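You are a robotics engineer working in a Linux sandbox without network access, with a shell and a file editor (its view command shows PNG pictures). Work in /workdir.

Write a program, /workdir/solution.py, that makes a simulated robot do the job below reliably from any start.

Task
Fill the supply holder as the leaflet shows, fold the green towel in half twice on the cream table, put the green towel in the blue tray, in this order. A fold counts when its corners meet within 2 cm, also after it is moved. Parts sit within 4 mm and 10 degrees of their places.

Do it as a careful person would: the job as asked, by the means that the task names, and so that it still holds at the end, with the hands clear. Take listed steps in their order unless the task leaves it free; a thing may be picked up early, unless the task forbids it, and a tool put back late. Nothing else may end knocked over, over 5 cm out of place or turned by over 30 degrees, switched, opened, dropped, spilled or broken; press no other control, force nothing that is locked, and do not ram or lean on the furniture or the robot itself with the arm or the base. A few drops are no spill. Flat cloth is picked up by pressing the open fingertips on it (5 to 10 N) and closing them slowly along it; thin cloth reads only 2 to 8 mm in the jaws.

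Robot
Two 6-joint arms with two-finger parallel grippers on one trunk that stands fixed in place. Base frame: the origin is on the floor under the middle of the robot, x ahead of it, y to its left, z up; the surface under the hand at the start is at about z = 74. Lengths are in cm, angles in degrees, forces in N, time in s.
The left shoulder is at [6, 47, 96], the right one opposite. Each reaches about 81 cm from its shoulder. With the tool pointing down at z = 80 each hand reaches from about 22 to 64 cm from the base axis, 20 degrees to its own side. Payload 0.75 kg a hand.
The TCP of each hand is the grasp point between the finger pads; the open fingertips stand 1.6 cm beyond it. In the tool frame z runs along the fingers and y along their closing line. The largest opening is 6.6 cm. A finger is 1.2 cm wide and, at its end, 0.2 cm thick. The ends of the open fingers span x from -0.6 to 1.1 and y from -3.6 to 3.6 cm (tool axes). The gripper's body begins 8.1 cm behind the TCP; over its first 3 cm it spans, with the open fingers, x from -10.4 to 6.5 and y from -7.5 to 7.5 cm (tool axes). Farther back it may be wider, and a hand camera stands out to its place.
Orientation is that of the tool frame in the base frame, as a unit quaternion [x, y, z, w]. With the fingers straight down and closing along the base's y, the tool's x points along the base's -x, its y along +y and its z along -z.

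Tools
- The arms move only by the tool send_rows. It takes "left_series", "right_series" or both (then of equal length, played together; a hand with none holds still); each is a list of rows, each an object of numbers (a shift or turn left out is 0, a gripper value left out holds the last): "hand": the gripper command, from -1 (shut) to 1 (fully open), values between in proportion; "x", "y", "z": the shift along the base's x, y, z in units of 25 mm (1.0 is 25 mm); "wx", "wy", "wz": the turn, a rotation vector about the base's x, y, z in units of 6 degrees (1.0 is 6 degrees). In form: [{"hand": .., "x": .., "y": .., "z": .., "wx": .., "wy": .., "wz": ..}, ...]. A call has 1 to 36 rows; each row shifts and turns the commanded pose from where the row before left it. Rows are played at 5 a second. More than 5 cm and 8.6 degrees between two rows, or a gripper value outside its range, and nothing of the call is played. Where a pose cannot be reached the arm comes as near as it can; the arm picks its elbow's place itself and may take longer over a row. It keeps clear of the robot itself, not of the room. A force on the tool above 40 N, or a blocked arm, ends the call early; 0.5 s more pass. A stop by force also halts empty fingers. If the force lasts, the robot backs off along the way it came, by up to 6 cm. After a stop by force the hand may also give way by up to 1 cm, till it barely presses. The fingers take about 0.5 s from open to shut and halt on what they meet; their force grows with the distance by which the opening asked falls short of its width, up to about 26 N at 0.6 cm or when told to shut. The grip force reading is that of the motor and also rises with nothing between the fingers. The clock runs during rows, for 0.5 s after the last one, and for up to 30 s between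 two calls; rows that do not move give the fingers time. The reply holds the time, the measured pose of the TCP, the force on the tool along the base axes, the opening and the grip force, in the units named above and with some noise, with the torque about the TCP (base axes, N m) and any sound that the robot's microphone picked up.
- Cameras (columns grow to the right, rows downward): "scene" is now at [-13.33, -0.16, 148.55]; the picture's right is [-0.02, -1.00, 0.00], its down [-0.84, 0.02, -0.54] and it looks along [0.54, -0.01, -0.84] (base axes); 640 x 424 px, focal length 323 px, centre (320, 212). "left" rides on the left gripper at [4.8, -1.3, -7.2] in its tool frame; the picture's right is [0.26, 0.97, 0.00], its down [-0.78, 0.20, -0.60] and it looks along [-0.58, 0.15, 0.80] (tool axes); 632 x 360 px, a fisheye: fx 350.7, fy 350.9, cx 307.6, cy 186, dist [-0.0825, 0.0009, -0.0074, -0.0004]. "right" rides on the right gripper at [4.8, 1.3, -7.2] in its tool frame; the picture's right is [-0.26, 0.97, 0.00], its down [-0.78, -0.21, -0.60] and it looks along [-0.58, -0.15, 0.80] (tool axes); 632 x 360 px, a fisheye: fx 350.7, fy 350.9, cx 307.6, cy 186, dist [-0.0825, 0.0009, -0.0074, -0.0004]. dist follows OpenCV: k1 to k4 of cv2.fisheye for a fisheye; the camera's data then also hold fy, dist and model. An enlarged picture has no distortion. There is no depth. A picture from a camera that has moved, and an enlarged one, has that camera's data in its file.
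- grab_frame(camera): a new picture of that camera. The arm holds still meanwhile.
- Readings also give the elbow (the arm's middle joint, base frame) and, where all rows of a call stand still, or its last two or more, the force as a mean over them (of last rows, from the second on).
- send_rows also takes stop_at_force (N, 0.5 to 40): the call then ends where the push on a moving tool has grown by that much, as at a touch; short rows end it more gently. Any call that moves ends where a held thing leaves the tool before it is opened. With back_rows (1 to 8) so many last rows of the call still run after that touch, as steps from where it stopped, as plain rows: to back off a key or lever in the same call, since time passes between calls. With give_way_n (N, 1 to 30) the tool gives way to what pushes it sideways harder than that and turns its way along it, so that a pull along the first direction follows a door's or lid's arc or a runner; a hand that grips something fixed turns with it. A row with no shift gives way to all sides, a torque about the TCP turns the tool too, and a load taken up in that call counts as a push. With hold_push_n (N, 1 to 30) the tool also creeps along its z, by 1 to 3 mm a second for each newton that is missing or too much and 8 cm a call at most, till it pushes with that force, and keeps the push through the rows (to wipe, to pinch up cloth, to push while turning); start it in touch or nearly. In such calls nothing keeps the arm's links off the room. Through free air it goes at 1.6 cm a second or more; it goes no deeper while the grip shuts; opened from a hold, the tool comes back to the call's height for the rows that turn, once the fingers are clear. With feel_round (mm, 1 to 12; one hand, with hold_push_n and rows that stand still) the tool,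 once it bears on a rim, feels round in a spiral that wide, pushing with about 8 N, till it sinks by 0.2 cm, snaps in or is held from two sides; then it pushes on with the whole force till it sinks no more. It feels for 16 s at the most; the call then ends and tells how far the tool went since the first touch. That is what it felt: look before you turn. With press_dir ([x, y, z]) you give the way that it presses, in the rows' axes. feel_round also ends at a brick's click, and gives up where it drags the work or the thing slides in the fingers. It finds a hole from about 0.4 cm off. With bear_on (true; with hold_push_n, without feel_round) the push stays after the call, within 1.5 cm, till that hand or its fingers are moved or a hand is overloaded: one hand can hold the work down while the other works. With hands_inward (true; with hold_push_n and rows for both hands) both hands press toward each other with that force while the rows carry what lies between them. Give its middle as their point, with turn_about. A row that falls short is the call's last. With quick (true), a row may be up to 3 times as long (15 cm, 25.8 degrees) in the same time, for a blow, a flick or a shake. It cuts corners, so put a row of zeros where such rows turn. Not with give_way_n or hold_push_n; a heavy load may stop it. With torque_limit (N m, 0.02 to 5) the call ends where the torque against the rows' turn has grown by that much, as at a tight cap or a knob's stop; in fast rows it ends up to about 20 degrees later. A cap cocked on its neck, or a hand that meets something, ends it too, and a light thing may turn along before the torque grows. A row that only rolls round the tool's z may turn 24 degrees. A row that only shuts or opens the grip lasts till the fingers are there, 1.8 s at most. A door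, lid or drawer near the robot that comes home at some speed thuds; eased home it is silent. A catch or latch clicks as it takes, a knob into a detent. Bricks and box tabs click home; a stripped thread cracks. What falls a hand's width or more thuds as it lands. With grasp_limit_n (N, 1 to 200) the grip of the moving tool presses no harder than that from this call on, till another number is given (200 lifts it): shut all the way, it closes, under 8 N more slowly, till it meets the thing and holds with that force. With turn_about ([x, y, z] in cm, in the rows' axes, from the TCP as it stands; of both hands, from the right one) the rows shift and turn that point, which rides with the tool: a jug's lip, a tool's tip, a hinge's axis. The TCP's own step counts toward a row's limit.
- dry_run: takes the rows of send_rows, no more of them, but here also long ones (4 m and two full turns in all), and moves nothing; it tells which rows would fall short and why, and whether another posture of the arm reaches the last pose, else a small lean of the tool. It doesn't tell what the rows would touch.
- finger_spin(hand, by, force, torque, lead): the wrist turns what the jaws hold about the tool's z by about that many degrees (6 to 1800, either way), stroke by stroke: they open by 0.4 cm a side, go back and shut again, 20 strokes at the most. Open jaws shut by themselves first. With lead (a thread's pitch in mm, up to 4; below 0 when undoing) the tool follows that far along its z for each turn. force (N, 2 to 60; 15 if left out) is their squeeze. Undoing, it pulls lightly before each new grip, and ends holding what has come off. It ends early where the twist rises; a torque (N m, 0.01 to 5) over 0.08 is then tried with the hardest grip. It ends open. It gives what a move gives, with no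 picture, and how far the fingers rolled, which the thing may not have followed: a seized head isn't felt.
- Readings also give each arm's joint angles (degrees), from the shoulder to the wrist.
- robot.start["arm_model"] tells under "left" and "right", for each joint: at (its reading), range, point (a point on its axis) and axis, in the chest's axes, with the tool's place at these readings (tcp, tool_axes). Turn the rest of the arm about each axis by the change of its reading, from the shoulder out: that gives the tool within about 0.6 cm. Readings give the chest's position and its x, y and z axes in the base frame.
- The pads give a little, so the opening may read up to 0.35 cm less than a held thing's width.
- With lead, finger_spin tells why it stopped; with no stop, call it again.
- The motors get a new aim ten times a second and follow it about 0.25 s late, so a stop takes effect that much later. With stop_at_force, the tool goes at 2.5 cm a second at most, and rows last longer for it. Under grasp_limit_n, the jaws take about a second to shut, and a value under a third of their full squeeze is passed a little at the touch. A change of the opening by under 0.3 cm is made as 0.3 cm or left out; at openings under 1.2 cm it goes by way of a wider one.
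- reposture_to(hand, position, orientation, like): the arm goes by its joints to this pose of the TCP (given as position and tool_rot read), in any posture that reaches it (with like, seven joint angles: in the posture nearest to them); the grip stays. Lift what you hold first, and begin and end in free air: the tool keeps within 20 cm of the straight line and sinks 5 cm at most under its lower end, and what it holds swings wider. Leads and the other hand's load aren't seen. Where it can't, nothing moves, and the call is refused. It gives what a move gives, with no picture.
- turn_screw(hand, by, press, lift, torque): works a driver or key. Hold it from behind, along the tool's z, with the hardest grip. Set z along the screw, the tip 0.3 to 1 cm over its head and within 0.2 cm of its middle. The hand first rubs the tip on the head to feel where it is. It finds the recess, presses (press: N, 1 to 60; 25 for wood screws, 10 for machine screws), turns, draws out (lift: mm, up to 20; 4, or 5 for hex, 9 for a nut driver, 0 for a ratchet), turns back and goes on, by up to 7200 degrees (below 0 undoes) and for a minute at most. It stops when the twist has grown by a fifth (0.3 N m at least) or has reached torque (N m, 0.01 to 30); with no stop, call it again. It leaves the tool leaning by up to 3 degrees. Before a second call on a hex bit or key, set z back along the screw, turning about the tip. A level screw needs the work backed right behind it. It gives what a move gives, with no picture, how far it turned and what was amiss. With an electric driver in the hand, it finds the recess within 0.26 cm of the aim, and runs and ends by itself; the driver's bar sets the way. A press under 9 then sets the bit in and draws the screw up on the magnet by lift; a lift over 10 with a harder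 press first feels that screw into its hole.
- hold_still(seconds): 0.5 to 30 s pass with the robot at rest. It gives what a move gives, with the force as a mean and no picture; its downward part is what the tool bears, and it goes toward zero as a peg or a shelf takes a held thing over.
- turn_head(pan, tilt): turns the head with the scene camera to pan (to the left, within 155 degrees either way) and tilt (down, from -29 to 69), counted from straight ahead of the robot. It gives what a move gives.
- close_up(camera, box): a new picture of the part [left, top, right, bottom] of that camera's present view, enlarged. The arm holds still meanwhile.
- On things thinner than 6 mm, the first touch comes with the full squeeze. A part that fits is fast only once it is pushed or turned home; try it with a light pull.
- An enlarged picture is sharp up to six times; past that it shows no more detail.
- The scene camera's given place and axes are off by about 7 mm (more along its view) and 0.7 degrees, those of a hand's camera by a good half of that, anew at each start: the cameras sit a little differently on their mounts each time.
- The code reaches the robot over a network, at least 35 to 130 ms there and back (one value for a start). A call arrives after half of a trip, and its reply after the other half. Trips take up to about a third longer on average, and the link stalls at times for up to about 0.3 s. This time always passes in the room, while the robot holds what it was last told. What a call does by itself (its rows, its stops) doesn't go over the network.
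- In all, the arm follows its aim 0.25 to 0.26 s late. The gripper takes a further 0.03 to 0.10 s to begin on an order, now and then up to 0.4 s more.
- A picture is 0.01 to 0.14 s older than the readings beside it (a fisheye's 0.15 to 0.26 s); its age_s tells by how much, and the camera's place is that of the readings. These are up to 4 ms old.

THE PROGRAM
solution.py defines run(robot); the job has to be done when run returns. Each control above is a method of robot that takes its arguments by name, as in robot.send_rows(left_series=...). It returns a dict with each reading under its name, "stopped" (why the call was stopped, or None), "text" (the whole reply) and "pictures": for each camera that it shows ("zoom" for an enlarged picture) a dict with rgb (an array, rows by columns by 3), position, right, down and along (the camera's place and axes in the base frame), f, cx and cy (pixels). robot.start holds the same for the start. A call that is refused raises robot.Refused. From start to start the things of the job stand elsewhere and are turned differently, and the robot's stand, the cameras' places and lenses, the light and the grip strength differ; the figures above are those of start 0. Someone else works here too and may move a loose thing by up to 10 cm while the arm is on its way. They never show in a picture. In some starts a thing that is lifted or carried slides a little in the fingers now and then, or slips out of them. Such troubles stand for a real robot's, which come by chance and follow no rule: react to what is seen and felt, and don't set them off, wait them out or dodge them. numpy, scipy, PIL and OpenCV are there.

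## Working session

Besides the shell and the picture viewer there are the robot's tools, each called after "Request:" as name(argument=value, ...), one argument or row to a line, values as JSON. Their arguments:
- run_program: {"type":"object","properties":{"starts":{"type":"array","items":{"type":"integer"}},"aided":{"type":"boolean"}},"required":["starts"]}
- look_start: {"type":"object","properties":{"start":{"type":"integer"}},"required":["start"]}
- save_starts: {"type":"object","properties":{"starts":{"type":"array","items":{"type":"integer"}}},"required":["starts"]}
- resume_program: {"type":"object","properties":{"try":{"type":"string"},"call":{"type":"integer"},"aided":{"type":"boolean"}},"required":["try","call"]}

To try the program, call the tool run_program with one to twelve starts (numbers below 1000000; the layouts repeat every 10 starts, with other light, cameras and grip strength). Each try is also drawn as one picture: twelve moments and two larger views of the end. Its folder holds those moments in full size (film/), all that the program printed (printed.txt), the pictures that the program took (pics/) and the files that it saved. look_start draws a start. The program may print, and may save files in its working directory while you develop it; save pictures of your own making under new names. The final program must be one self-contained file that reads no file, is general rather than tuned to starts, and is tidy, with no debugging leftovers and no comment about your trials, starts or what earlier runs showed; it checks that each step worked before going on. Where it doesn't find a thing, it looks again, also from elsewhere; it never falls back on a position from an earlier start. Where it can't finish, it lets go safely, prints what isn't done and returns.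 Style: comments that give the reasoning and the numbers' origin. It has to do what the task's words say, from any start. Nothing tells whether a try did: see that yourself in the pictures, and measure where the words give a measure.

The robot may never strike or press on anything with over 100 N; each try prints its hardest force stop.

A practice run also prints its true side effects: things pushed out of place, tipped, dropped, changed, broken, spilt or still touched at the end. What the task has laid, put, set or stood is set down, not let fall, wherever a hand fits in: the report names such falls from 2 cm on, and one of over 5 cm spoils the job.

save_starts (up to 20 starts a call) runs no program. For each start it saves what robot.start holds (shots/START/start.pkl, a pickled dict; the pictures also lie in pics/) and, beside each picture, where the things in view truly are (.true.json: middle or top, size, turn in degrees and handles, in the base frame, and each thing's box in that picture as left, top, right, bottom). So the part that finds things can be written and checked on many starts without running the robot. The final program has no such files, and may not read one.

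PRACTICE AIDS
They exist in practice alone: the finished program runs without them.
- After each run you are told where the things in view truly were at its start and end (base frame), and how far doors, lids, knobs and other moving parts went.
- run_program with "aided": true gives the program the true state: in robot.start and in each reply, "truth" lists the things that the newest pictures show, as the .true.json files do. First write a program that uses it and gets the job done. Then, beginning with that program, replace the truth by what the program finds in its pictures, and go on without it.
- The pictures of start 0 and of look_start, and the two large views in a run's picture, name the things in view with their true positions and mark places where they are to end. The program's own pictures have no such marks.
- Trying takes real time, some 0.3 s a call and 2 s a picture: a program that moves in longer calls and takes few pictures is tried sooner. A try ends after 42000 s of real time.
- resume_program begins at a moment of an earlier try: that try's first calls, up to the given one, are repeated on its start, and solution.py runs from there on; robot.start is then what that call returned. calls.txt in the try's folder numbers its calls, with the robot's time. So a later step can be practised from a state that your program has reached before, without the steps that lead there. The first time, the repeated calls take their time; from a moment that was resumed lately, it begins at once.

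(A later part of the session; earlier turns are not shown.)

```bash
cd /workdir && cat src/10_geometry.py src/15_things.py
```

```text
"""Fill the supply holder as the leaflet shows, fold the towel twice, and put it in the tray.

The scene camera finds the things, by their colours and known shapes. The arms' readings are off by up to some
centimetres at the fingertips, so each hand's camera measures its arm's error against those same things and
steers the last part of every grasp and fit. Lengths are in cm, angles in degrees, forces in N.
"""
import copy
import itertools

import cv2
import numpy as np
from scipy.optimize import least_squares, linear_sum_assignment
from scipy.spatial.transform import Rotation

TABLE = 74.0                       # height of the table top (task text)
AHEAD, LEFT, UP = np.eye(3)
DOWN = np.diag([-1.0, 1.0, -1.0])  # fingers straight down, closing along y
TIP = 1.6                          # open fingertips beyond the TCP (task text)
FULL = 6.6                         # the largest opening (task text)


class Trouble(Exception):
    """A step did not work."""


class Setback(Trouble):
    """An attempt did not work, but may be made again."""


# ---------------------------------------------------------------- geometry

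def rot(degrees):
    """Rotation matrix of a rotation vector in degrees."""
    return Rotation.from_rotvec(np.asarray(degrees, float), degrees=True).as_matrix()


def rotvec(matrix):
    return Rotation.from_matrix(matrix).as_rotvec(degrees=True)


def unit(v):
    v = np.asarray(v, float)
    return v / (np.linalg.norm(v, axis=-1, keepdims=True) + 1e-12)


def norm(v):
    return np.linalg.norm(v, axis=-1)


def heading(v):
    return np.degrees(np.arctan2(v[1], v[0]))


def at(xy, z):
    """The point(s) xy at height z."""
    xy = np.asarray(xy, float)[..., :2]
    return np.concatenate([xy, np.full(xy.shape[:-1] + (1,), float(z))], axis=-1)


def sample(image, uv, outside=0):
    """Bilinear look-up of an image at an array of pixel places."""
    flat = np.nan_to_num(np.asarray(uv, np.float32).reshape(-1, 2), nan=-9).clip(-9, 30000)
    rows = np.pad(flat, ((0, -len(flat) % 1024), (0, 0))).reshape(-1, 1024, 2)  # remap limits its width
    out = cv2.remap(image, rows, None, cv2.INTER_LINEAR, borderValue=(outside,) * 3)
    return out.reshape((-1,) + image.shape[2:])[:len(flat)].reshape(np.shape(uv)[:-1] + image.shape[2:])


def blur(image, sigma):
    return cv2.GaussianBlur(image.astype(np.float32), (0, 0), sigma)


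def disc(radius):
    size = 2 * int(round(radius)) + 1
    return cv2.getStructuringElement(cv2.MORPH_ELLIPSE, (size, size))


class View:
    """A picture with its camera (pinhole or fisheye)."""

    def __init__(self, picture):
        self.rgb = np.ascontiguousarray(picture["rgb"], np.uint8)
        self.pos = np.array(picture["position"], float)
        u, _, vt = np.linalg.svd(np.column_stack([picture[k] for k in ("right", "down", "along")]))
        self.axes = u @ vt
        self.focal = np.array([picture["f"], picture.get("fy", picture["f"])], float)
        self.centre = np.array([picture["cx"], picture["cy"]], float)
        self.size = np.array(self.rgb.shape[1::-1])
        self.dist = np.array(picture["dist"], float) if picture.get("model") == "fisheye" else None
        self.maps = {}  # colour maps, made when first needed

    def _bend(self, angle):
        return angle * (1 + sum(k * angle ** (2 * i + 2) for i, k in enumerate(self.dist)))

    def project(self, points):
        c = (np.asarray(points, float) - self.pos) @ self.axes
        if self.dist is None:
            return self.centre + self.focal * c[..., :2] / np.maximum(c[..., 2:], 1e-3)
        r = norm(c[..., :2])[..., None] + 1e-9
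        angle = np.minimum(np.arctan2(r, c[..., 2:]), 1.3)  # the lens model folds back beyond this
        return self.centre + self.focal * c[..., :2] * self._bend(angle) / r

    def rays(self, uv):
        m = (np.asarray(uv, float) - self.centre) / self.focal
        if self.dist is None:
            return unit(at(m, 1)) @ self.axes.T
        r = norm(m)[..., None] + 1e-9
        angles = np.linspace(0, 1.3, 400)
        angle = np.interp(r, self._bend(angles), angles)
        return np.concatenate([m / r * np.sin(angle), np.cos(angle)], axis=-1) @ self.axes.T

    def on_plane(self, uv, z):
        """Where the pixels' rays meet the level plane at height z."""
        d = self.rays(uv)
        return self.pos + d * (z - self.pos[2]) / np.minimum(d[..., 2:], -1e-3)

    def inside(self, uv, margin=0):
        return np.all((uv >= margin) & (uv <= self.size - 1 - margin), axis=-1)

    def moved(self, change, pivot):
        """This view with its camera turned about pivot (change[:3], degrees) and shifted (change[3:])."""
        view, turn = copy.copy(self), rot(change[:3])
        view.axes = turn @ self.axes
        view.pos = pivot + turn @ (self.pos - pivot) + change[3:]
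        return view


class Plan:
    """A square grid over a level rectangle, for looking at the table straight from above."""

    def __init__(self, low, high, cell, z):
        self.low, self.cell, self.z = np.array(low, float)[:2], cell, z
        self.shape = tuple(np.ceil((np.array(high)[:2] - self.low) / cell).astype(int))[::-1]
        self.points = self.place(np.dstack(np.meshgrid(np.arange(self.shape[1]), np.arange(self.shape[0]))))

    def place(self, ij):
        return at(self.low + np.asarray(ij) * self.cell, self.z)

    def index(self, points):
        return (np.asarray(points)[..., :2] - self.low) / self.cell

    def draw(self, view, image):
        return sample(image, view.project(self.points))

# ---------------------------------------------------------------- shapes of the things

class Solid:
    """A rigid thing with a pose; subclasses give its shape in its own axes."""

    def __init__(self, pos, axes=np.eye(3)):
        self.pos, self.axes = np.array(pos, float), axes

    def local(self, points):
        return (points - self.pos) @ self.axes

    def world(self, points):
        return self.pos + np.asarray(points, float) @ self.axes.T

    def posed(self, pos, axes):
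        thing = copy.copy(self)
        thing.pos, thing.axes = np.array(pos, float), axes
        return thing

    def moved(self, change, pivot):
        turn = rot(change[:3])
        return self.posed(pivot + turn @ (self.pos - pivot) + change[3:], turn @ self.axes)

    def in_hand(self, tcp, axes):
        """The thing in the axes of a tool at this pose."""
        return self.posed(axes.T @ (self.pos - tcp), axes.T @ self.axes)

    def levelled(self):
        """The thing flat on the table, with the same heading."""
        return self.posed(at(self.pos, TABLE), rot([0, 0, heading(self.axes[:, 0])]))

    def distance(self, points):
        """Signed distance of points from the surface (a lower bound off the corners)."""
        return self.gap(self.local(points))


class TableTop(Solid):
    def gap(self, points):
        return points[..., 2]


def box_gap(points, low, high):
    return np.maximum(np.subtract(low, points), points - high).max(-1)


def line(a, b, step=0.3):
    """Points along an edge, ends left out, each with the edge's direction."""
    a, b = np.array(a, float), np.array(b, float)
    count = max(int(norm(b - a) / step), 1)
    points = a + (np.arange(count)[:, None] + 0.5) / count * (b - a)
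    return np.hstack([points, np.tile(unit(b - a), (count, 1))])


def ring(centre, radius, step=0.25):
    a = np.linspace(0, 2 * np.pi, max(int(2 * np.pi * radius / step), 8), endpoint=False)
    out, along = np.c_[np.cos(a), np.sin(a), 0 * a], np.c_[-np.sin(a), np.cos(a), 0 * a]
    return np.hstack([np.array(centre) + radius * out, along])


def flanks(foot, lower, upper, eye):
    """The two outlines, seen from eye, of an upright cone between the rings lower and upper (height, radius)."""
    (z0, r0), (z1, r1) = lower, upper
    towards = eye - at(foot, 0)
    slope = (r1 - r0) / (z1 - z0)
    cosine = (r0 + slope * (towards[2] - z0)) / max(norm(towards[:2]), 1e-6)
    if abs(cosine) >= 1:
        return []
    ways = [rot([0, 0, s * np.degrees(np.arccos(cosine))]) @ unit(at(towards, 0)) for s in (-1, 1)]
    return [line(at(foot, z0) + r0 * way, at(foot, z1) + r1 * way, 0.2) for way in ways]


class Part(Solid):
    """A round part, its origin in the middle of its foot. Its profile runs from the foot's rim up and then
    in over the top, as (height, radius, colour of the band that ends there)."""

    def __init__(self, name, colour, profile):
        super().__init__(np.zeros(3))
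        self.name, self.colour, self.profile = name, colour, profile
        self.height, self.radius = max(p[0] for p in profile), max(p[1] for p in profile)
        self.top_radius = max(p[1] for p in profile if p[0] == self.height)
        self.bands = [(a[:2], b[:2], b[2]) for a, b in zip(profile, profile[1:])]
        self.waist = min(self.height / 2, 2.9)   # the middle of its round body
        self.is_spool = name.endswith("spool")

    @property
    def middle(self):
        return self.world([0, 0, self.waist])

    @property
    def tilt(self):
        return np.degrees(np.arccos(np.clip(self.axes[2, 2], -1, 1)))

    def rims(self, colour=None):
        """Points round its rims, or those of the bands of one colour, as it is now placed."""
        rims = {rim for a, b, own in self.bands if colour in (None, own) for rim in (a, b)}
        return self.world(np.vstack([ring([0, 0, z], r, 0.8)[:, :3] for z, r in sorted(rims) if r > 0]))

    def gap(self, points):
        side = [p for a, b, _ in self.bands if b[0] > a[0] for p in (a, b)]
        z = points[..., 2]
        radius = np.interp(z, [p[0] for p in side], [p[1] for p in side])
        return np.maximum(norm(points[..., :2]) - radius, np.maximum(-z, z - self.height))

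    def edges(self, eye):
        found = [ring([0, 0, z], r) for z, r, _ in self.profile if r > 0]
        return np.vstack(found + [e for a, b, _ in self.bands if b[0] > a[0] for e in flanks([0, 0], a, b, eye)])

    def patches(self):
        """Sample points of the surface with their normals, areas and colours, and the number of their zone:
        bands of one colour that adjoin are one zone. Grey takes on the table's tint unless it faces upward."""
        out = []
        for zone, (colour, bands) in enumerate(itertools.groupby(self.bands, key=lambda band: band[2])):
            for (z0, r0), (z1, r1), _ in bands if colour else ():
                length = np.hypot(z1 - z0, r1 - r0)
                rings = int(np.ceil(length / 0.9))
                for t, way in itertools.product((np.arange(rings) + 0.5) / rings, ring([0, 0, 0], 1, 0.6)[:, :3]):
                    z, r = z0 + t * (z1 - z0), r0 + t * (r1 - r0)
                    normal = (way * (z1 - z0) - UP * (r1 - r0)) / length
                    if colour != "grey" or self.axes[2] @ normal > 0.5:
                        out.append((way * r + UP * z, normal, r * length / rings, colour, zone))
        return [np.array(column) for column in zip(*out)]


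def spool(colour):
    return Part(f"{colour} spool", colour, [(0, 2.2, None), (3.0, 2.2, colour), (3.0, 1.11, colour),
                                            (3.0, 0.69, "white"), (3.0, 0, None)])


# The supplies in the order of the leaflet's steps; sizes as measured in close pictures.
PARTS = [spool("red"), spool("black"), spool("green"),
         Part("glue bottle", "orange", [(0, 1.45, None), (1.5, 1.5, None), (3.94, 1.5, "orange"), (4.58, 1.5, None),
                                        (5.37, 0.8, "white"), (6.06, 0.8, "orange"), (7.8, 0.19, "orange"),
                                        (7.8, 0, None)]),
         Part("grease pot", "yellow", [(0, 2.07, None), (2.36, 2.14, "black"), (3.3, 2.15, "yellow"),
                                       (3.3, 0, "yellow")]),
         Part("fuse jar", "blue", [(0, 1.71, None), (3.22, 1.78, "grey"), (4.2, 1.8, "blue"), (4.2, 0, "blue")])]


class Holder(Solid):
    """The supply holder, its origin at the middle of its front foot edge and x towards its back: a plate
    with a raised rail of three pockets in front and three pegs behind (measured in close pictures)."""

    WIDTH, DEPTH, FLOOR = 20.93, 12.0, 0.8
    RAIL_DEPTH, RAIL_TOP = 5.8, 1.95
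    POCKETS = [(2.92, 7.25, 1.62), (2.92, 0, 1.88), (2.92, -7.25, 2.23)]   # x, y, radius; left to right
    PEGS = [(9.25, 7.25, 0.5), (9.25, 0, 0.5), (9.25, -7.25, 0.5)]
    PEG_TOP, PEG_TAPER = 4.21, 0.6

    def gap(self, points):
        half, z = self.WIDTH / 2, points[..., 2]
        plate = box_gap(points, [0, -half, 0], [self.DEPTH, half, self.FLOOR])
        rail = box_gap(points, [0, -half, 0], [self.RAIL_DEPTH, half, self.RAIL_TOP])
        for x, y, r in self.POCKETS:
            rail = np.maximum(rail, r - norm(points[..., :2] - [x, y]))
        pegs = [np.maximum(norm(points[..., :2] - [x, y]) - r, z - self.PEG_TOP) for x, y, r in self.PEGS]
        return np.min([plate, rail] + pegs, axis=0)

    def edges(self, eye):
        half, back, rail, floor, top = self.WIDTH / 2, self.DEPTH, self.RAIL_DEPTH, self.FLOOR, self.RAIL_TOP
        found = [line([x, -half, z], [x, half, z]) for x, z in ((0, 0), (0, top), (rail, top), (back, floor))]
        for y in (-half, half):
            found += [line([x0, y, z], [x1, y, z]) for x0, x1, z in ((0, rail, top), (rail, back, floor), (0, back, 0))]
        for x, y, r in self.POCKETS:
            found += [ring([x, y, top], r), ring([x, y, floor], r)]
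        for x, y, r in self.PEGS:
            found += flanks([x, y], (floor, r), (self.PEG_TOP - self.PEG_TAPER, r), eye) + [ring([x, y, floor], r)]
        return np.vstack(found)


class Tray(Solid):
    """The blue tray, its origin in the middle of its foot and x along its length."""

    HALF, HEIGHT, WALL, FLOOR = np.array([13.0, 10.0]), 3.5, 0.3, 0.4

    def gap(self, points):
        hollow = box_gap(points, at(self.WALL - self.HALF, self.FLOOR), at(self.HALF - self.WALL, 99))
        return np.maximum(box_gap(points, at(-self.HALF, 0), at(self.HALF, self.HEIGHT)), -hollow)

    def edges(self, eye):
        corners = self.HALF * [[1, 1], [1, -1], [-1, -1], [-1, 1], [1, 1]]
        return np.vstack([line(at(a, z), at(b, z), 0.5) for a, b in zip(corners, corners[1:]) for z in (0, self.HEIGHT)])


# ---------------------------------------------------------------- seeing

# Hue (degrees), saturation and brightness (table = 1) of each colour, once the picture is balanced on the table.
COLOURS = {"red": ((-25, 10), (0.42, 2), (0.2, 9)), "orange": ((15, 34), (0.6, 2), (0.3, 9)),
           "yellow": ((38, 58), (0.56, 2), (0.4, 9)), "green": ((100, 170), (0.3, 2), (0.12, 9)),
           "blue": ((198, 238), (0.33, 2), (0.15, 9)), "wood": ((17, 38), (0.4, 0.7), (0.25, 1.0)),
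           "black": ((-99, 999), (-1, 0.5), (-1, 0.42)), "white": ((-99, 999), (-1, 0.19), (0.6, 9)),
           "grey": ((-99, 999), (-1, 0.17), (0.35, 9)), "cream": ((28, 62), (0.15, 0.37), (0.55, 1.5)),
           "shaded white": ((-99, 999), (-1, 0.38), (0.36, 9)), "shaded black": ((-99, 999), (-1, 2), (-1, 0.2))}
CREAM, PAPER = np.array([1.0, 0.93, 0.75]), np.array([1.1, 1.05, 0.96])   # table and leaflet in the same light


def table_colour(view):
    """Exposure and colour cast differ between pictures; the bare table is the commonest bright, pale tint."""
    uv = np.dstack(np.meshgrid(np.arange(0, view.size[0], 4), np.arange(0, view.size[1], 4)))
    rgb = blur(view.rgb, 1.5)[::4, ::4] + 1
    hue, saturation, value = cv2.cvtColor(rgb, cv2.COLOR_RGB2HSV).transpose(2, 0, 1)
    pale = (saturation < 0.46) & (value > 40) & (view.rays(uv)[..., 2] < -0.6)   # flatter rays meet the wall
    if pale.sum() < 60:
        return 160 * CREAM
    # Yellowish tints are preferred to the leaflet's white, but a cold cast turns the table white, too.
    weights = np.where((hue > 25) & (hue < 100) & (saturation > 0.09), 1, 0.3) * rgb[..., 1] ** 2
    rgb, tints = rgb[pale], np.log(rgb[pale][:, ::2] / rgb[pale][:, 1:2])
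    alike = norm(tints[::len(tints) // 200 + 1, None] - tints) < 0.07
    rgb = rgb[alike[np.argmax(alike @ weights[pale])]]
    return np.median(rgb[rgb[:, 1] >= np.percentile(rgb[:, 1], 30)], axis=0)


def colour_map(view, name):
    """For each pixel, from 0 to 1, how well it has that colour."""
    if name not in view.maps:
        if "hsv" not in view.maps:
            balanced = blur(view.rgb, 0.7) * (CREAM / view.maps.get("table", table_colour(view)))
            view.maps["hsv"] = cv2.cvtColor(balanced.astype(np.float32), cv2.COLOR_RGB2HSV)
            view.maps["hsv"][..., 0] = (view.maps["hsv"][..., 0] + 60) % 360 - 60
        low, high = np.array(COLOURS[name], np.float32).T
        hsv = view.maps["hsv"]
        view.maps[name] = np.clip(0.5 + np.minimum(hsv - low, high - hsv) / np.float32([6, 0.1, 0.15]), 0, 1).prod(2)
    return view.maps[name]


def in_shade(view):
    """The view with wider bounds on white and black, for things that are under the hand or on their sides."""
    view = copy.copy(view)
    view.maps = {name: np.maximum(colour_map(view, name), colour_map(view, f"shaded {name}"))
                 for name in ("white", "black")}
    return view


def part_scores(view, part, feet, mask=None):
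    """How well the picture shows the part, turned as it is now, with its foot at each of the places feet.

    1 is a full match of its colours with none of its main colour round about; mask marks hidden pixels.
    """
    points, normals, areas, colours, zones = part.patches()
    points, normals = feet[:, None] + points @ part.axes.T, normals @ part.axes.T
    weights = areas * np.clip((unit(view.pos - points) * normals).sum(2) - 0.15, 0, None)
    uv = view.project(points)
    whole = weights.sum(1) + 1e-6
    weights = weights * view.inside(uv) * (1 if mask is None else 1 - sample(mask, uv))
    match = np.zeros(weights.shape)
    for colour in set(colours):
        match[:, colours == colour] = sample(colour_map(view, colour), uv[:, colours == colour])
    score = np.ones(len(feet))
    for zone in set(zones):  # each has to be there, however small; a hidden one tells nothing
        own = zones == zone
        score *= ((weights * match)[:, own].sum(1) + 0.007 * whole) / (weights[:, own].sum(1) + 0.01 * whole)
    halo = ring([0, 0, part.height], part.top_radius + 0.6, 0.8)[:, :3] @ part.axes.T
    outward, halo = unit(halo - halo.mean(0)), feet[:, None] + halo
    uv = view.project(halo)
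    beyond = (((unit(view.pos - halo) * outward).sum(2) < 0) * view.inside(uv)
              * (1 if mask is None else 1 - sample(mask, uv)))
    spill = (sample(colour_map(view, part.colour), uv) * beyond).sum(1) / (beyond.sum(1) + 0.5)
    return score ** (1 / len(set(zones))) * (1 - spill) * (weights.sum(1) > 0.5 * whole)


def outline_scores(view, part, feet, mask=None):
    """As part_scores, for a part in any attitude: the picture also has to change all round the outline of its
    main colour. That tells a black part from its shadow, and a part's size and so its distance."""
    uv, ways = view.project(feet[:, None] + part.rims(part.colour) - part.pos), ring([0, 0, 0], 1, 0.3)[:, :2]
    pixels = view.focal[0] / norm(feet - view.pos)[:, None, None]   # per cm
    hull = np.take_along_axis(uv, (uv @ ways.T).argmax(1)[..., None], axis=1)
    outer, inner = (np.hstack([side + t * (np.roll(side, 1, axis=1) - side) for t in (0, 0.33, 0.67)])
                    for side in (hull + 0.35 * pixels * ways, hull - 0.35 * pixels * ways))
    step = norm(np.log((sample(view.rgb, outer) + 10.0) / (sample(view.rgb, inner) + 10.0)))
    shown = view.inside(outer) * (1 if mask is None else 1 - sample(mask, outer))
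    ended = (np.interp(step, [0.25, 0.6], [0, 1])
             * np.maximum(1 - sample(colour_map(view, part.colour), outer), step > 0.6))
    share = (ended * shown).sum(1) / (0.8 * shown.sum(1) + 0.2 * shown.shape[1])
    return part_scores(view, part, feet, mask) * share ** 1.5


def best_foot(view, part, feet, mask=None):
    """The best of these places for the part, refined between them, and its score."""
    scores = part_scores(view, part, feet, mask)
    fine = feet[np.argsort(scores)[-6:], None] + at(list(itertools.product(np.arange(-0.3, 0.31, 0.15), repeat=2)), 0)
    scores = part_scores(view, part, fine.reshape(-1, 3), mask)
    return fine.reshape(-1, 3)[scores.argmax()], scores.max()


def edge_offsets(image, uv, normals, reach):
    """How far along its normal the nearest clear step of colour lies from each pixel; NaN where there is none."""
    steps = np.arange(-reach - 1, reach + 1.01, 0.5)
    across = uv[:, None] + steps[:, None] * normals[:, None]
    along = normals[:, None, ::-1] * [1, -1]
    profile = np.mean([sample(image, across + k * along) for k in (-1.5, 0, 1.5)], axis=0)
    slope, steps = norm(profile[:, 2:] - profile[:, :-2]), steps[1:-1]
    best, rows = np.argmax((slope * np.exp(-0.5 * (steps / reach) ** 2))[:, 1:-1], 1) + 1, np.arange(len(uv))
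    a, b, c = (slope[rows, best + k] for k in (-1, 0, 1))
    offsets = steps[best] + 0.25 * np.clip((a - c) / (a - 2 * b + c - 1e-9), -1, 1)
    return np.where((b > 3.5) & (b >= a) & (b >= c), offsets, np.nan)


def seen_edges(view, thing, others=(), mask=None):
    """The thing's edge points that nothing hides in this picture: places, pixels, and the edges' normals there."""
    edges = thing.edges(thing.local(view.pos))
    points, tangents = thing.world(edges[:, :3]), edges[:, 3:] @ thing.axes.T
    uv = view.project(points)
    sight = points[:, None] + unit(view.pos - points)[:, None] * np.geomspace(0.12, 11, 22)[:, None]
    clear = view.inside(uv, 5) & (thing.distance(sight).min(1) > -0.02)
    for other in others:
        clear &= other.distance(sight).min(1) > 0.15
    if mask is not None:
        clear &= sample(mask, uv) == 0
    along = unit(view.project(points + 0.01 * tangents) - uv)
    return points[clear], uv[clear], along[clear, ::-1] * [1, -1]


def align(view, thing, spread, reaches, pivot=None, start=None, others=(), mask=None):
    """Turn (about pivot) and shift a thing till its edges lie on the picture's.

    spread is how far each of the six may be expected to be off, reaches are the search widths in pixels.
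    Returns the change and the share of the visible edge points that found an edge within 1.2 pixels.
    """
    pivot = thing.pos if pivot is None else pivot
    change, share = np.zeros(6) if start is None else np.array(start, float), 0.0
    image, prior = blur(view.rgb, 0.7), np.diag(1 / np.maximum(spread, 1e-3) ** 2)
    for reach in reaches:
        points, uv, normals = seen_edges(view, thing.moved(change, pivot), others, mask)
        if len(points) < 20:
            return change, 0.0
        offsets = edge_offsets(image, uv, normals, reach)
        found = np.isfinite(offsets)
        arms = points - pivot - change[3:]
        moves = [np.cross(np.radians(e), arms) for e in np.eye(3)] + list(np.eye(3))
        slopes = np.column_stack([((view.project(points + 0.01 * m) - uv) * normals).sum(1) * 100 for m in moves])[found]
        step, offsets = np.zeros(6), offsets[found]
        for _ in range(6):  # Cauchy weights; neighbouring points err alike, so each counts for a tenth
            weights = 0.1 / ((0.2 * reach) ** 2 + (offsets - slopes @ step) ** 2)
            step = np.linalg.solve((slopes.T * weights) @ slopes + prior,
                                   (slopes.T * weights) @ offsets - prior @ change)
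        change = change + step
        share = np.sum(np.abs(offsets - slopes @ step) < 1.2) / len(points)
    return change, share


def rough_shift(view, thing, span, others=(), mask=None):
    """The level shift, up to span cm, that lays most of the thing's edges on steps in the picture."""
    points, _, normals = seen_edges(view, thing, others, mask)
    shifts = at(list(itertools.product(np.arange(-span, span + 0.01, 0.2), repeat=2)), 0)
    uv, image = view.project(points + shifts[:, None]), blur(view.rgb, 1.5)
    steps = np.minimum(norm(sample(image, uv + 2 * normals) - sample(image, uv - 2 * normals)), 25)
    steps = np.where(view.inside(uv, 4) & (True if mask is None else sample(mask, uv) == 0), steps, 8)
    return np.r_[0, 0, 0, shifts[steps.sum(1).argmax()]]


def blobs(mask, close=0, least=1):
    """Outer contours of a mask's patches, the largest first."""
    mask = cv2.morphologyEx(mask.astype(np.uint8), cv2.MORPH_CLOSE, disc(close))
    contours = cv2.findContours(mask, cv2.RETR_EXTERNAL, cv2.CHAIN_APPROX_NONE)[0]
    return sorted((c[:, 0] for c in contours if cv2.contourArea(c) >= least), key=lambda c: -cv2.contourArea(c))


def filled(contour, shape):
    return cv2.fillPoly(np.zeros(shape[:2], np.uint8), [np.round(contour).astype(np.int32)], 1)
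```

```bash
cd /workdir && cp -r src /tmp/src_100 && ls runs/100_start447 && grep -n -A25 "guide" runs/100_start447/log.txt | head -70; cat dev/mock.py; cat build.sh; cat dev/ed.py
```

```text
cal.pkl
calls.txt
film
film.png
k001.jpg
k002.jpg
k003.jpg
k004.jpg
k005.jpg
k006.jpg
k007.jpg
k008.jpg
k009.jpg
k010.jpg
k011.jpg
k012.jpg
k013.jpg
k014.jpg
k015.jpg
k016.jpg
k017.jpg
k018.jpg
k019.jpg
k020.jpg
k021.jpg
k022.jpg
k023.jpg
k024.jpg
k025.jpg
k026.jpg
k027.jpg
k028.jpg
k029.jpg
k030.jpg
k031.jpg
k032.jpg
k033.jpg
k034.jpg
k035.jpg
log.txt
pics
printed.txt
rec.pkl
scn.pkl
solution.py
187:[525]   guide [ 0.51 -0.14  0.34] [-4.8, 1.5, 10.2] back [ 0. -2.  0.]
188-[548]   carried [(array([-0.62,  0.37, -0.95]), 0.26), (array([1.14, 1.32, 0.16]), 0.0)] None
189:[548]   guided [42.66 -2.68 74.49] [-5.0, 7.4, 8.3]
190-[553] SNAP HUNG 23 [38.2, -0.8, 74.3]+[[1.2, -32.3, 17.0], [1.8, -33.0, 15.3], [1.4, -1.1, -0.2]] max 36.5 top 92.9 0.26 [ 41.74 -27.39  90.08]
191-[554] dragged 0 [38.2, -0.8, 74.3]+[[1.2, -32.3, 17.0], [1.7, -33.0, 15.3], [1.4, -1.1, -0.2]] max 36.5 top 92.9
192-[554]   seen [ 36.18   1.3   34.98 -18.4   50.58 -20.    49.28  -4.4 ]
193-[554]   turn -2.0 end [42.17  0.48 74.  ]
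194-[565]   carried [(array([-0.14, -6.51,  6.22]), 0.23)] None
195-[568]   carried [(array([-0.11, -6.5 ,  6.23]), 0.23)] None
196-[572]   carried [(array([-0.05, -6.46,  6.04]), 0.23)] None
197-[575]   carried [(array([-0.04, -6.46,  6.04]), 0.23)] None
198-[578]   carried [(array([-0.14, -9.31, 10.01]), 0.23)] None
199-[581]   carried [(array([-0.13, -9.3 , 10.01]), 0.23)] None
200-[584]   carried [(array([-0.13, -9.29, 10.02]), 0.23)] None
201-[587]   carried [(array([-0.13, -9.28, 10.01]), 0.23)] None
202-[587]   down [ -0.27 -13.29  11.53]
203-[592] REC pinned 2 0.23 [38.2, -0.8, 74.3]+[[0.4, -15.2, 14.4], [1.2, -17.6, 12.1], [1.4, -1.1, -0.2]] max 21.4 top 88.7
204-[592]    tip [ 41.92 -12.78  85.55] [-2.3, -1.4, -0.3]
205-[597] REC opened 3 1.25 [38.2, -0.8, 74.3]+[[0.2, -14.6, 0.9], [0.1, -15.6, 0.5], [1.4, -1.1, -0.2]] max 15.6 top 76.5
206-[597]    tip [ 41.89 -12.73  85.55] [-3.7, -4.4, 0.6] None
207-[600] SNAP LET 25 [38.2, -0.8, 74.3]+[[0.2, -14.6, 0.9], [0.1, -15.6, 0.5], [1.4, -1.1, -0.2]] max 15.6 top 76.5 0.0 [ 41.3  -21.81  87.53]
208-[601]   before pat [37.42 -0.55 74.  ] [38.2, -0.8, 74.3]+[[0.2, -14.6, 0.9], [0.1, -15.6, 0.5], [1.4, -1.1, -0.2]] max 15.6 top 76.5
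209-[603]    pat [ 0.51 -8.93  9.07] [-3.3, -4.8, 4.1]
210-[604] REC pat 4 0.0 [38.2, -0.8, 74.3]+[[0.2, -14.6, 0.9], [0.1, -15.6, 0.5], [1.4, -1.1, -0.2]] max 15.6 top 76.5
211-[611] SEEN folded twice [15.05 21.94] [ 36.1   1.3  35.2 -21.1  49.8 -21.6  50.2  -0.4] [38.2, -0.8, 74.3]+[[0.2, -14.6, 0.9], [0.1, -15.6, 0.5], [1.4, -1.1, -0.2]] max 15.6 top 76.5
212-[615]   new towel 0.0
213-[660] slid [6.22 3.7  0.  ] [0.41 1.04 0.83] [-8.1, -7.3, 8.8] None
214-[669]  thing Tray [ 0.36 -0.45  0.01  0.28  0.04 -0.09] 0.88 83
"""Smoke test of solution.py's cloth steps with a kinematic dummy robot (no physics)."""
import pickle,os,copy,sys,numpy as np
from scipy.spatial.transform import Rotation as Ro
src=open('/workdir/solution.py').read(); start=pickle.load(open('/workdir/shots/1/start.pkl','rb'))
os.makedirs('/tmp/mock',exist_ok=True); os.chdir('/tmp/mock')
G={'__name__':'sol'}; exec(compile(src,'solution.py','exec'),G)
class Robot:
    class Refused(Exception): pass
    def __init__(s):
        s.start=start; s.st={k:copy.deepcopy(v) for k,v in start.items() if k!='pictures'}; s.n=0
        s.st['truth']=[dict(name='green towel',own_corners=np.zeros((4,3)).tolist(),top_z=75,lies_open=1),dict(name='blue tray',centre=[45,-33,75])]
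    def reply(s,**k): s.n+=1; return dict(s.st,stopped=None,text='',**k)
    def send_rows(s,left_series=None,right_series=None,**o):
        for side,rows in (('left',left_series),('right',right_series)):
            if rows is None: continue
            assert 1<=len(rows)<=36,len(rows)
            for r in rows:
                d=np.array([r.get(k,0) for k in 'xyz'])*2.5; w=np.array([r.get(k,0) for k in('wx','wy','wz')])*6
                assert np.isfinite(d).all() and np.linalg.norm(d)<=5 and np.linalg.norm(w)<=8.6,(d,w)
                s.st[side+'_position']=(s.st[side+'_position']+d).tolist()
                s.st[side+'_tool_rot']=(Ro.from_rotvec(np.radians(w))*Ro.from_quat(s.st[side+'_tool_rot'])).as_quat().tolist()
                if 'hand' in r: assert -1<=r['hand']<=1; s.st[side+'_grip_width']=max(0.6,(r['hand']+1)*3.3)
        return s.reply()
    def dry_run(s,**k): return s.reply()
    def hold_still(s,**k): return s.reply()
    def turn_head(s,**k): return s.reply()
    def grab_frame(s,camera): return s.reply(pictures={camera:start['pictures'][camera]})
    def close_up(s,camera,box): return s.reply(pictures={'zoom':start['pictures'][camera]})
real=G['Folder'].find
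G['Folder'].find=lambda self,size,what,*a,**k: G['look_for'](self.rig,G['find_towel'],'towel')
G['sight_towel']=G['sight_thing']=lambda *a,**k: True
G['first_sighting']=G['check_unmoved']=lambda *a,**k: None
G['Arm'].rows=lambda self,steps:[G['row'](s) for s in steps]
G['Folder'].check_stowed=lambda s: None
def survey(rig):
    rig.aim_head(0,55); ov=rig.zoom(G['OVERVIEW']); tray=G['look_for'](rig,G['find_tray'],'tray')
    class F:
        def __init__(s): s.arm,s.rig=rig.left,rig
        def calibrate(s): pass
        def fill(s): pass
    return F(),G['Folder'](rig,30,tray)
G['survey']=survey
r=Robot(); G['run'](r); print('mock ok, calls',r.n)
#!/bin/bash
# build.sh final | [CAL=file.pkl] build.sh [extra dev files...]: concatenates the sources into solution.py
cd /workdir
if [ "$1" = final ]; then cat src/*.py | python3 -c "
import sys
ded=None
for l in sys.stdin:
    ind=len(l)-len(l.lstrip())
    if l.rstrip().endswith('#DEV'):
        if l.split('#DEV')[0].rstrip().endswith(':'): ded=ind
        continue
    if ded is not None and l.strip() and ind>ded: l=l[4:]
    else: ded=None
    sys.stdout.write(l)" > solution.py
else cat src/*.py dev/devlib.py "$@" > solution.py; fi
if [ -n "$CAL" ]; then echo "CAL='$(base64 -w0 $CAL)'" >> solution.py; fi
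python3 -c "import ast;ast.parse(open('solution.py').read())"
def edit(path,pairs):
    s=open(path).read()
    for a,b in pairs:
        if isinstance(a,tuple):
            i=s.index(a[0]); j=s.index(a[1],i) if a[1] else len(s); s=s[:i]+b+s[j:]
        else:
            assert s.count(a)==1,(path,s.count(a),a); s=s.replace(a,b)
    open(path,'w').write(s)
```

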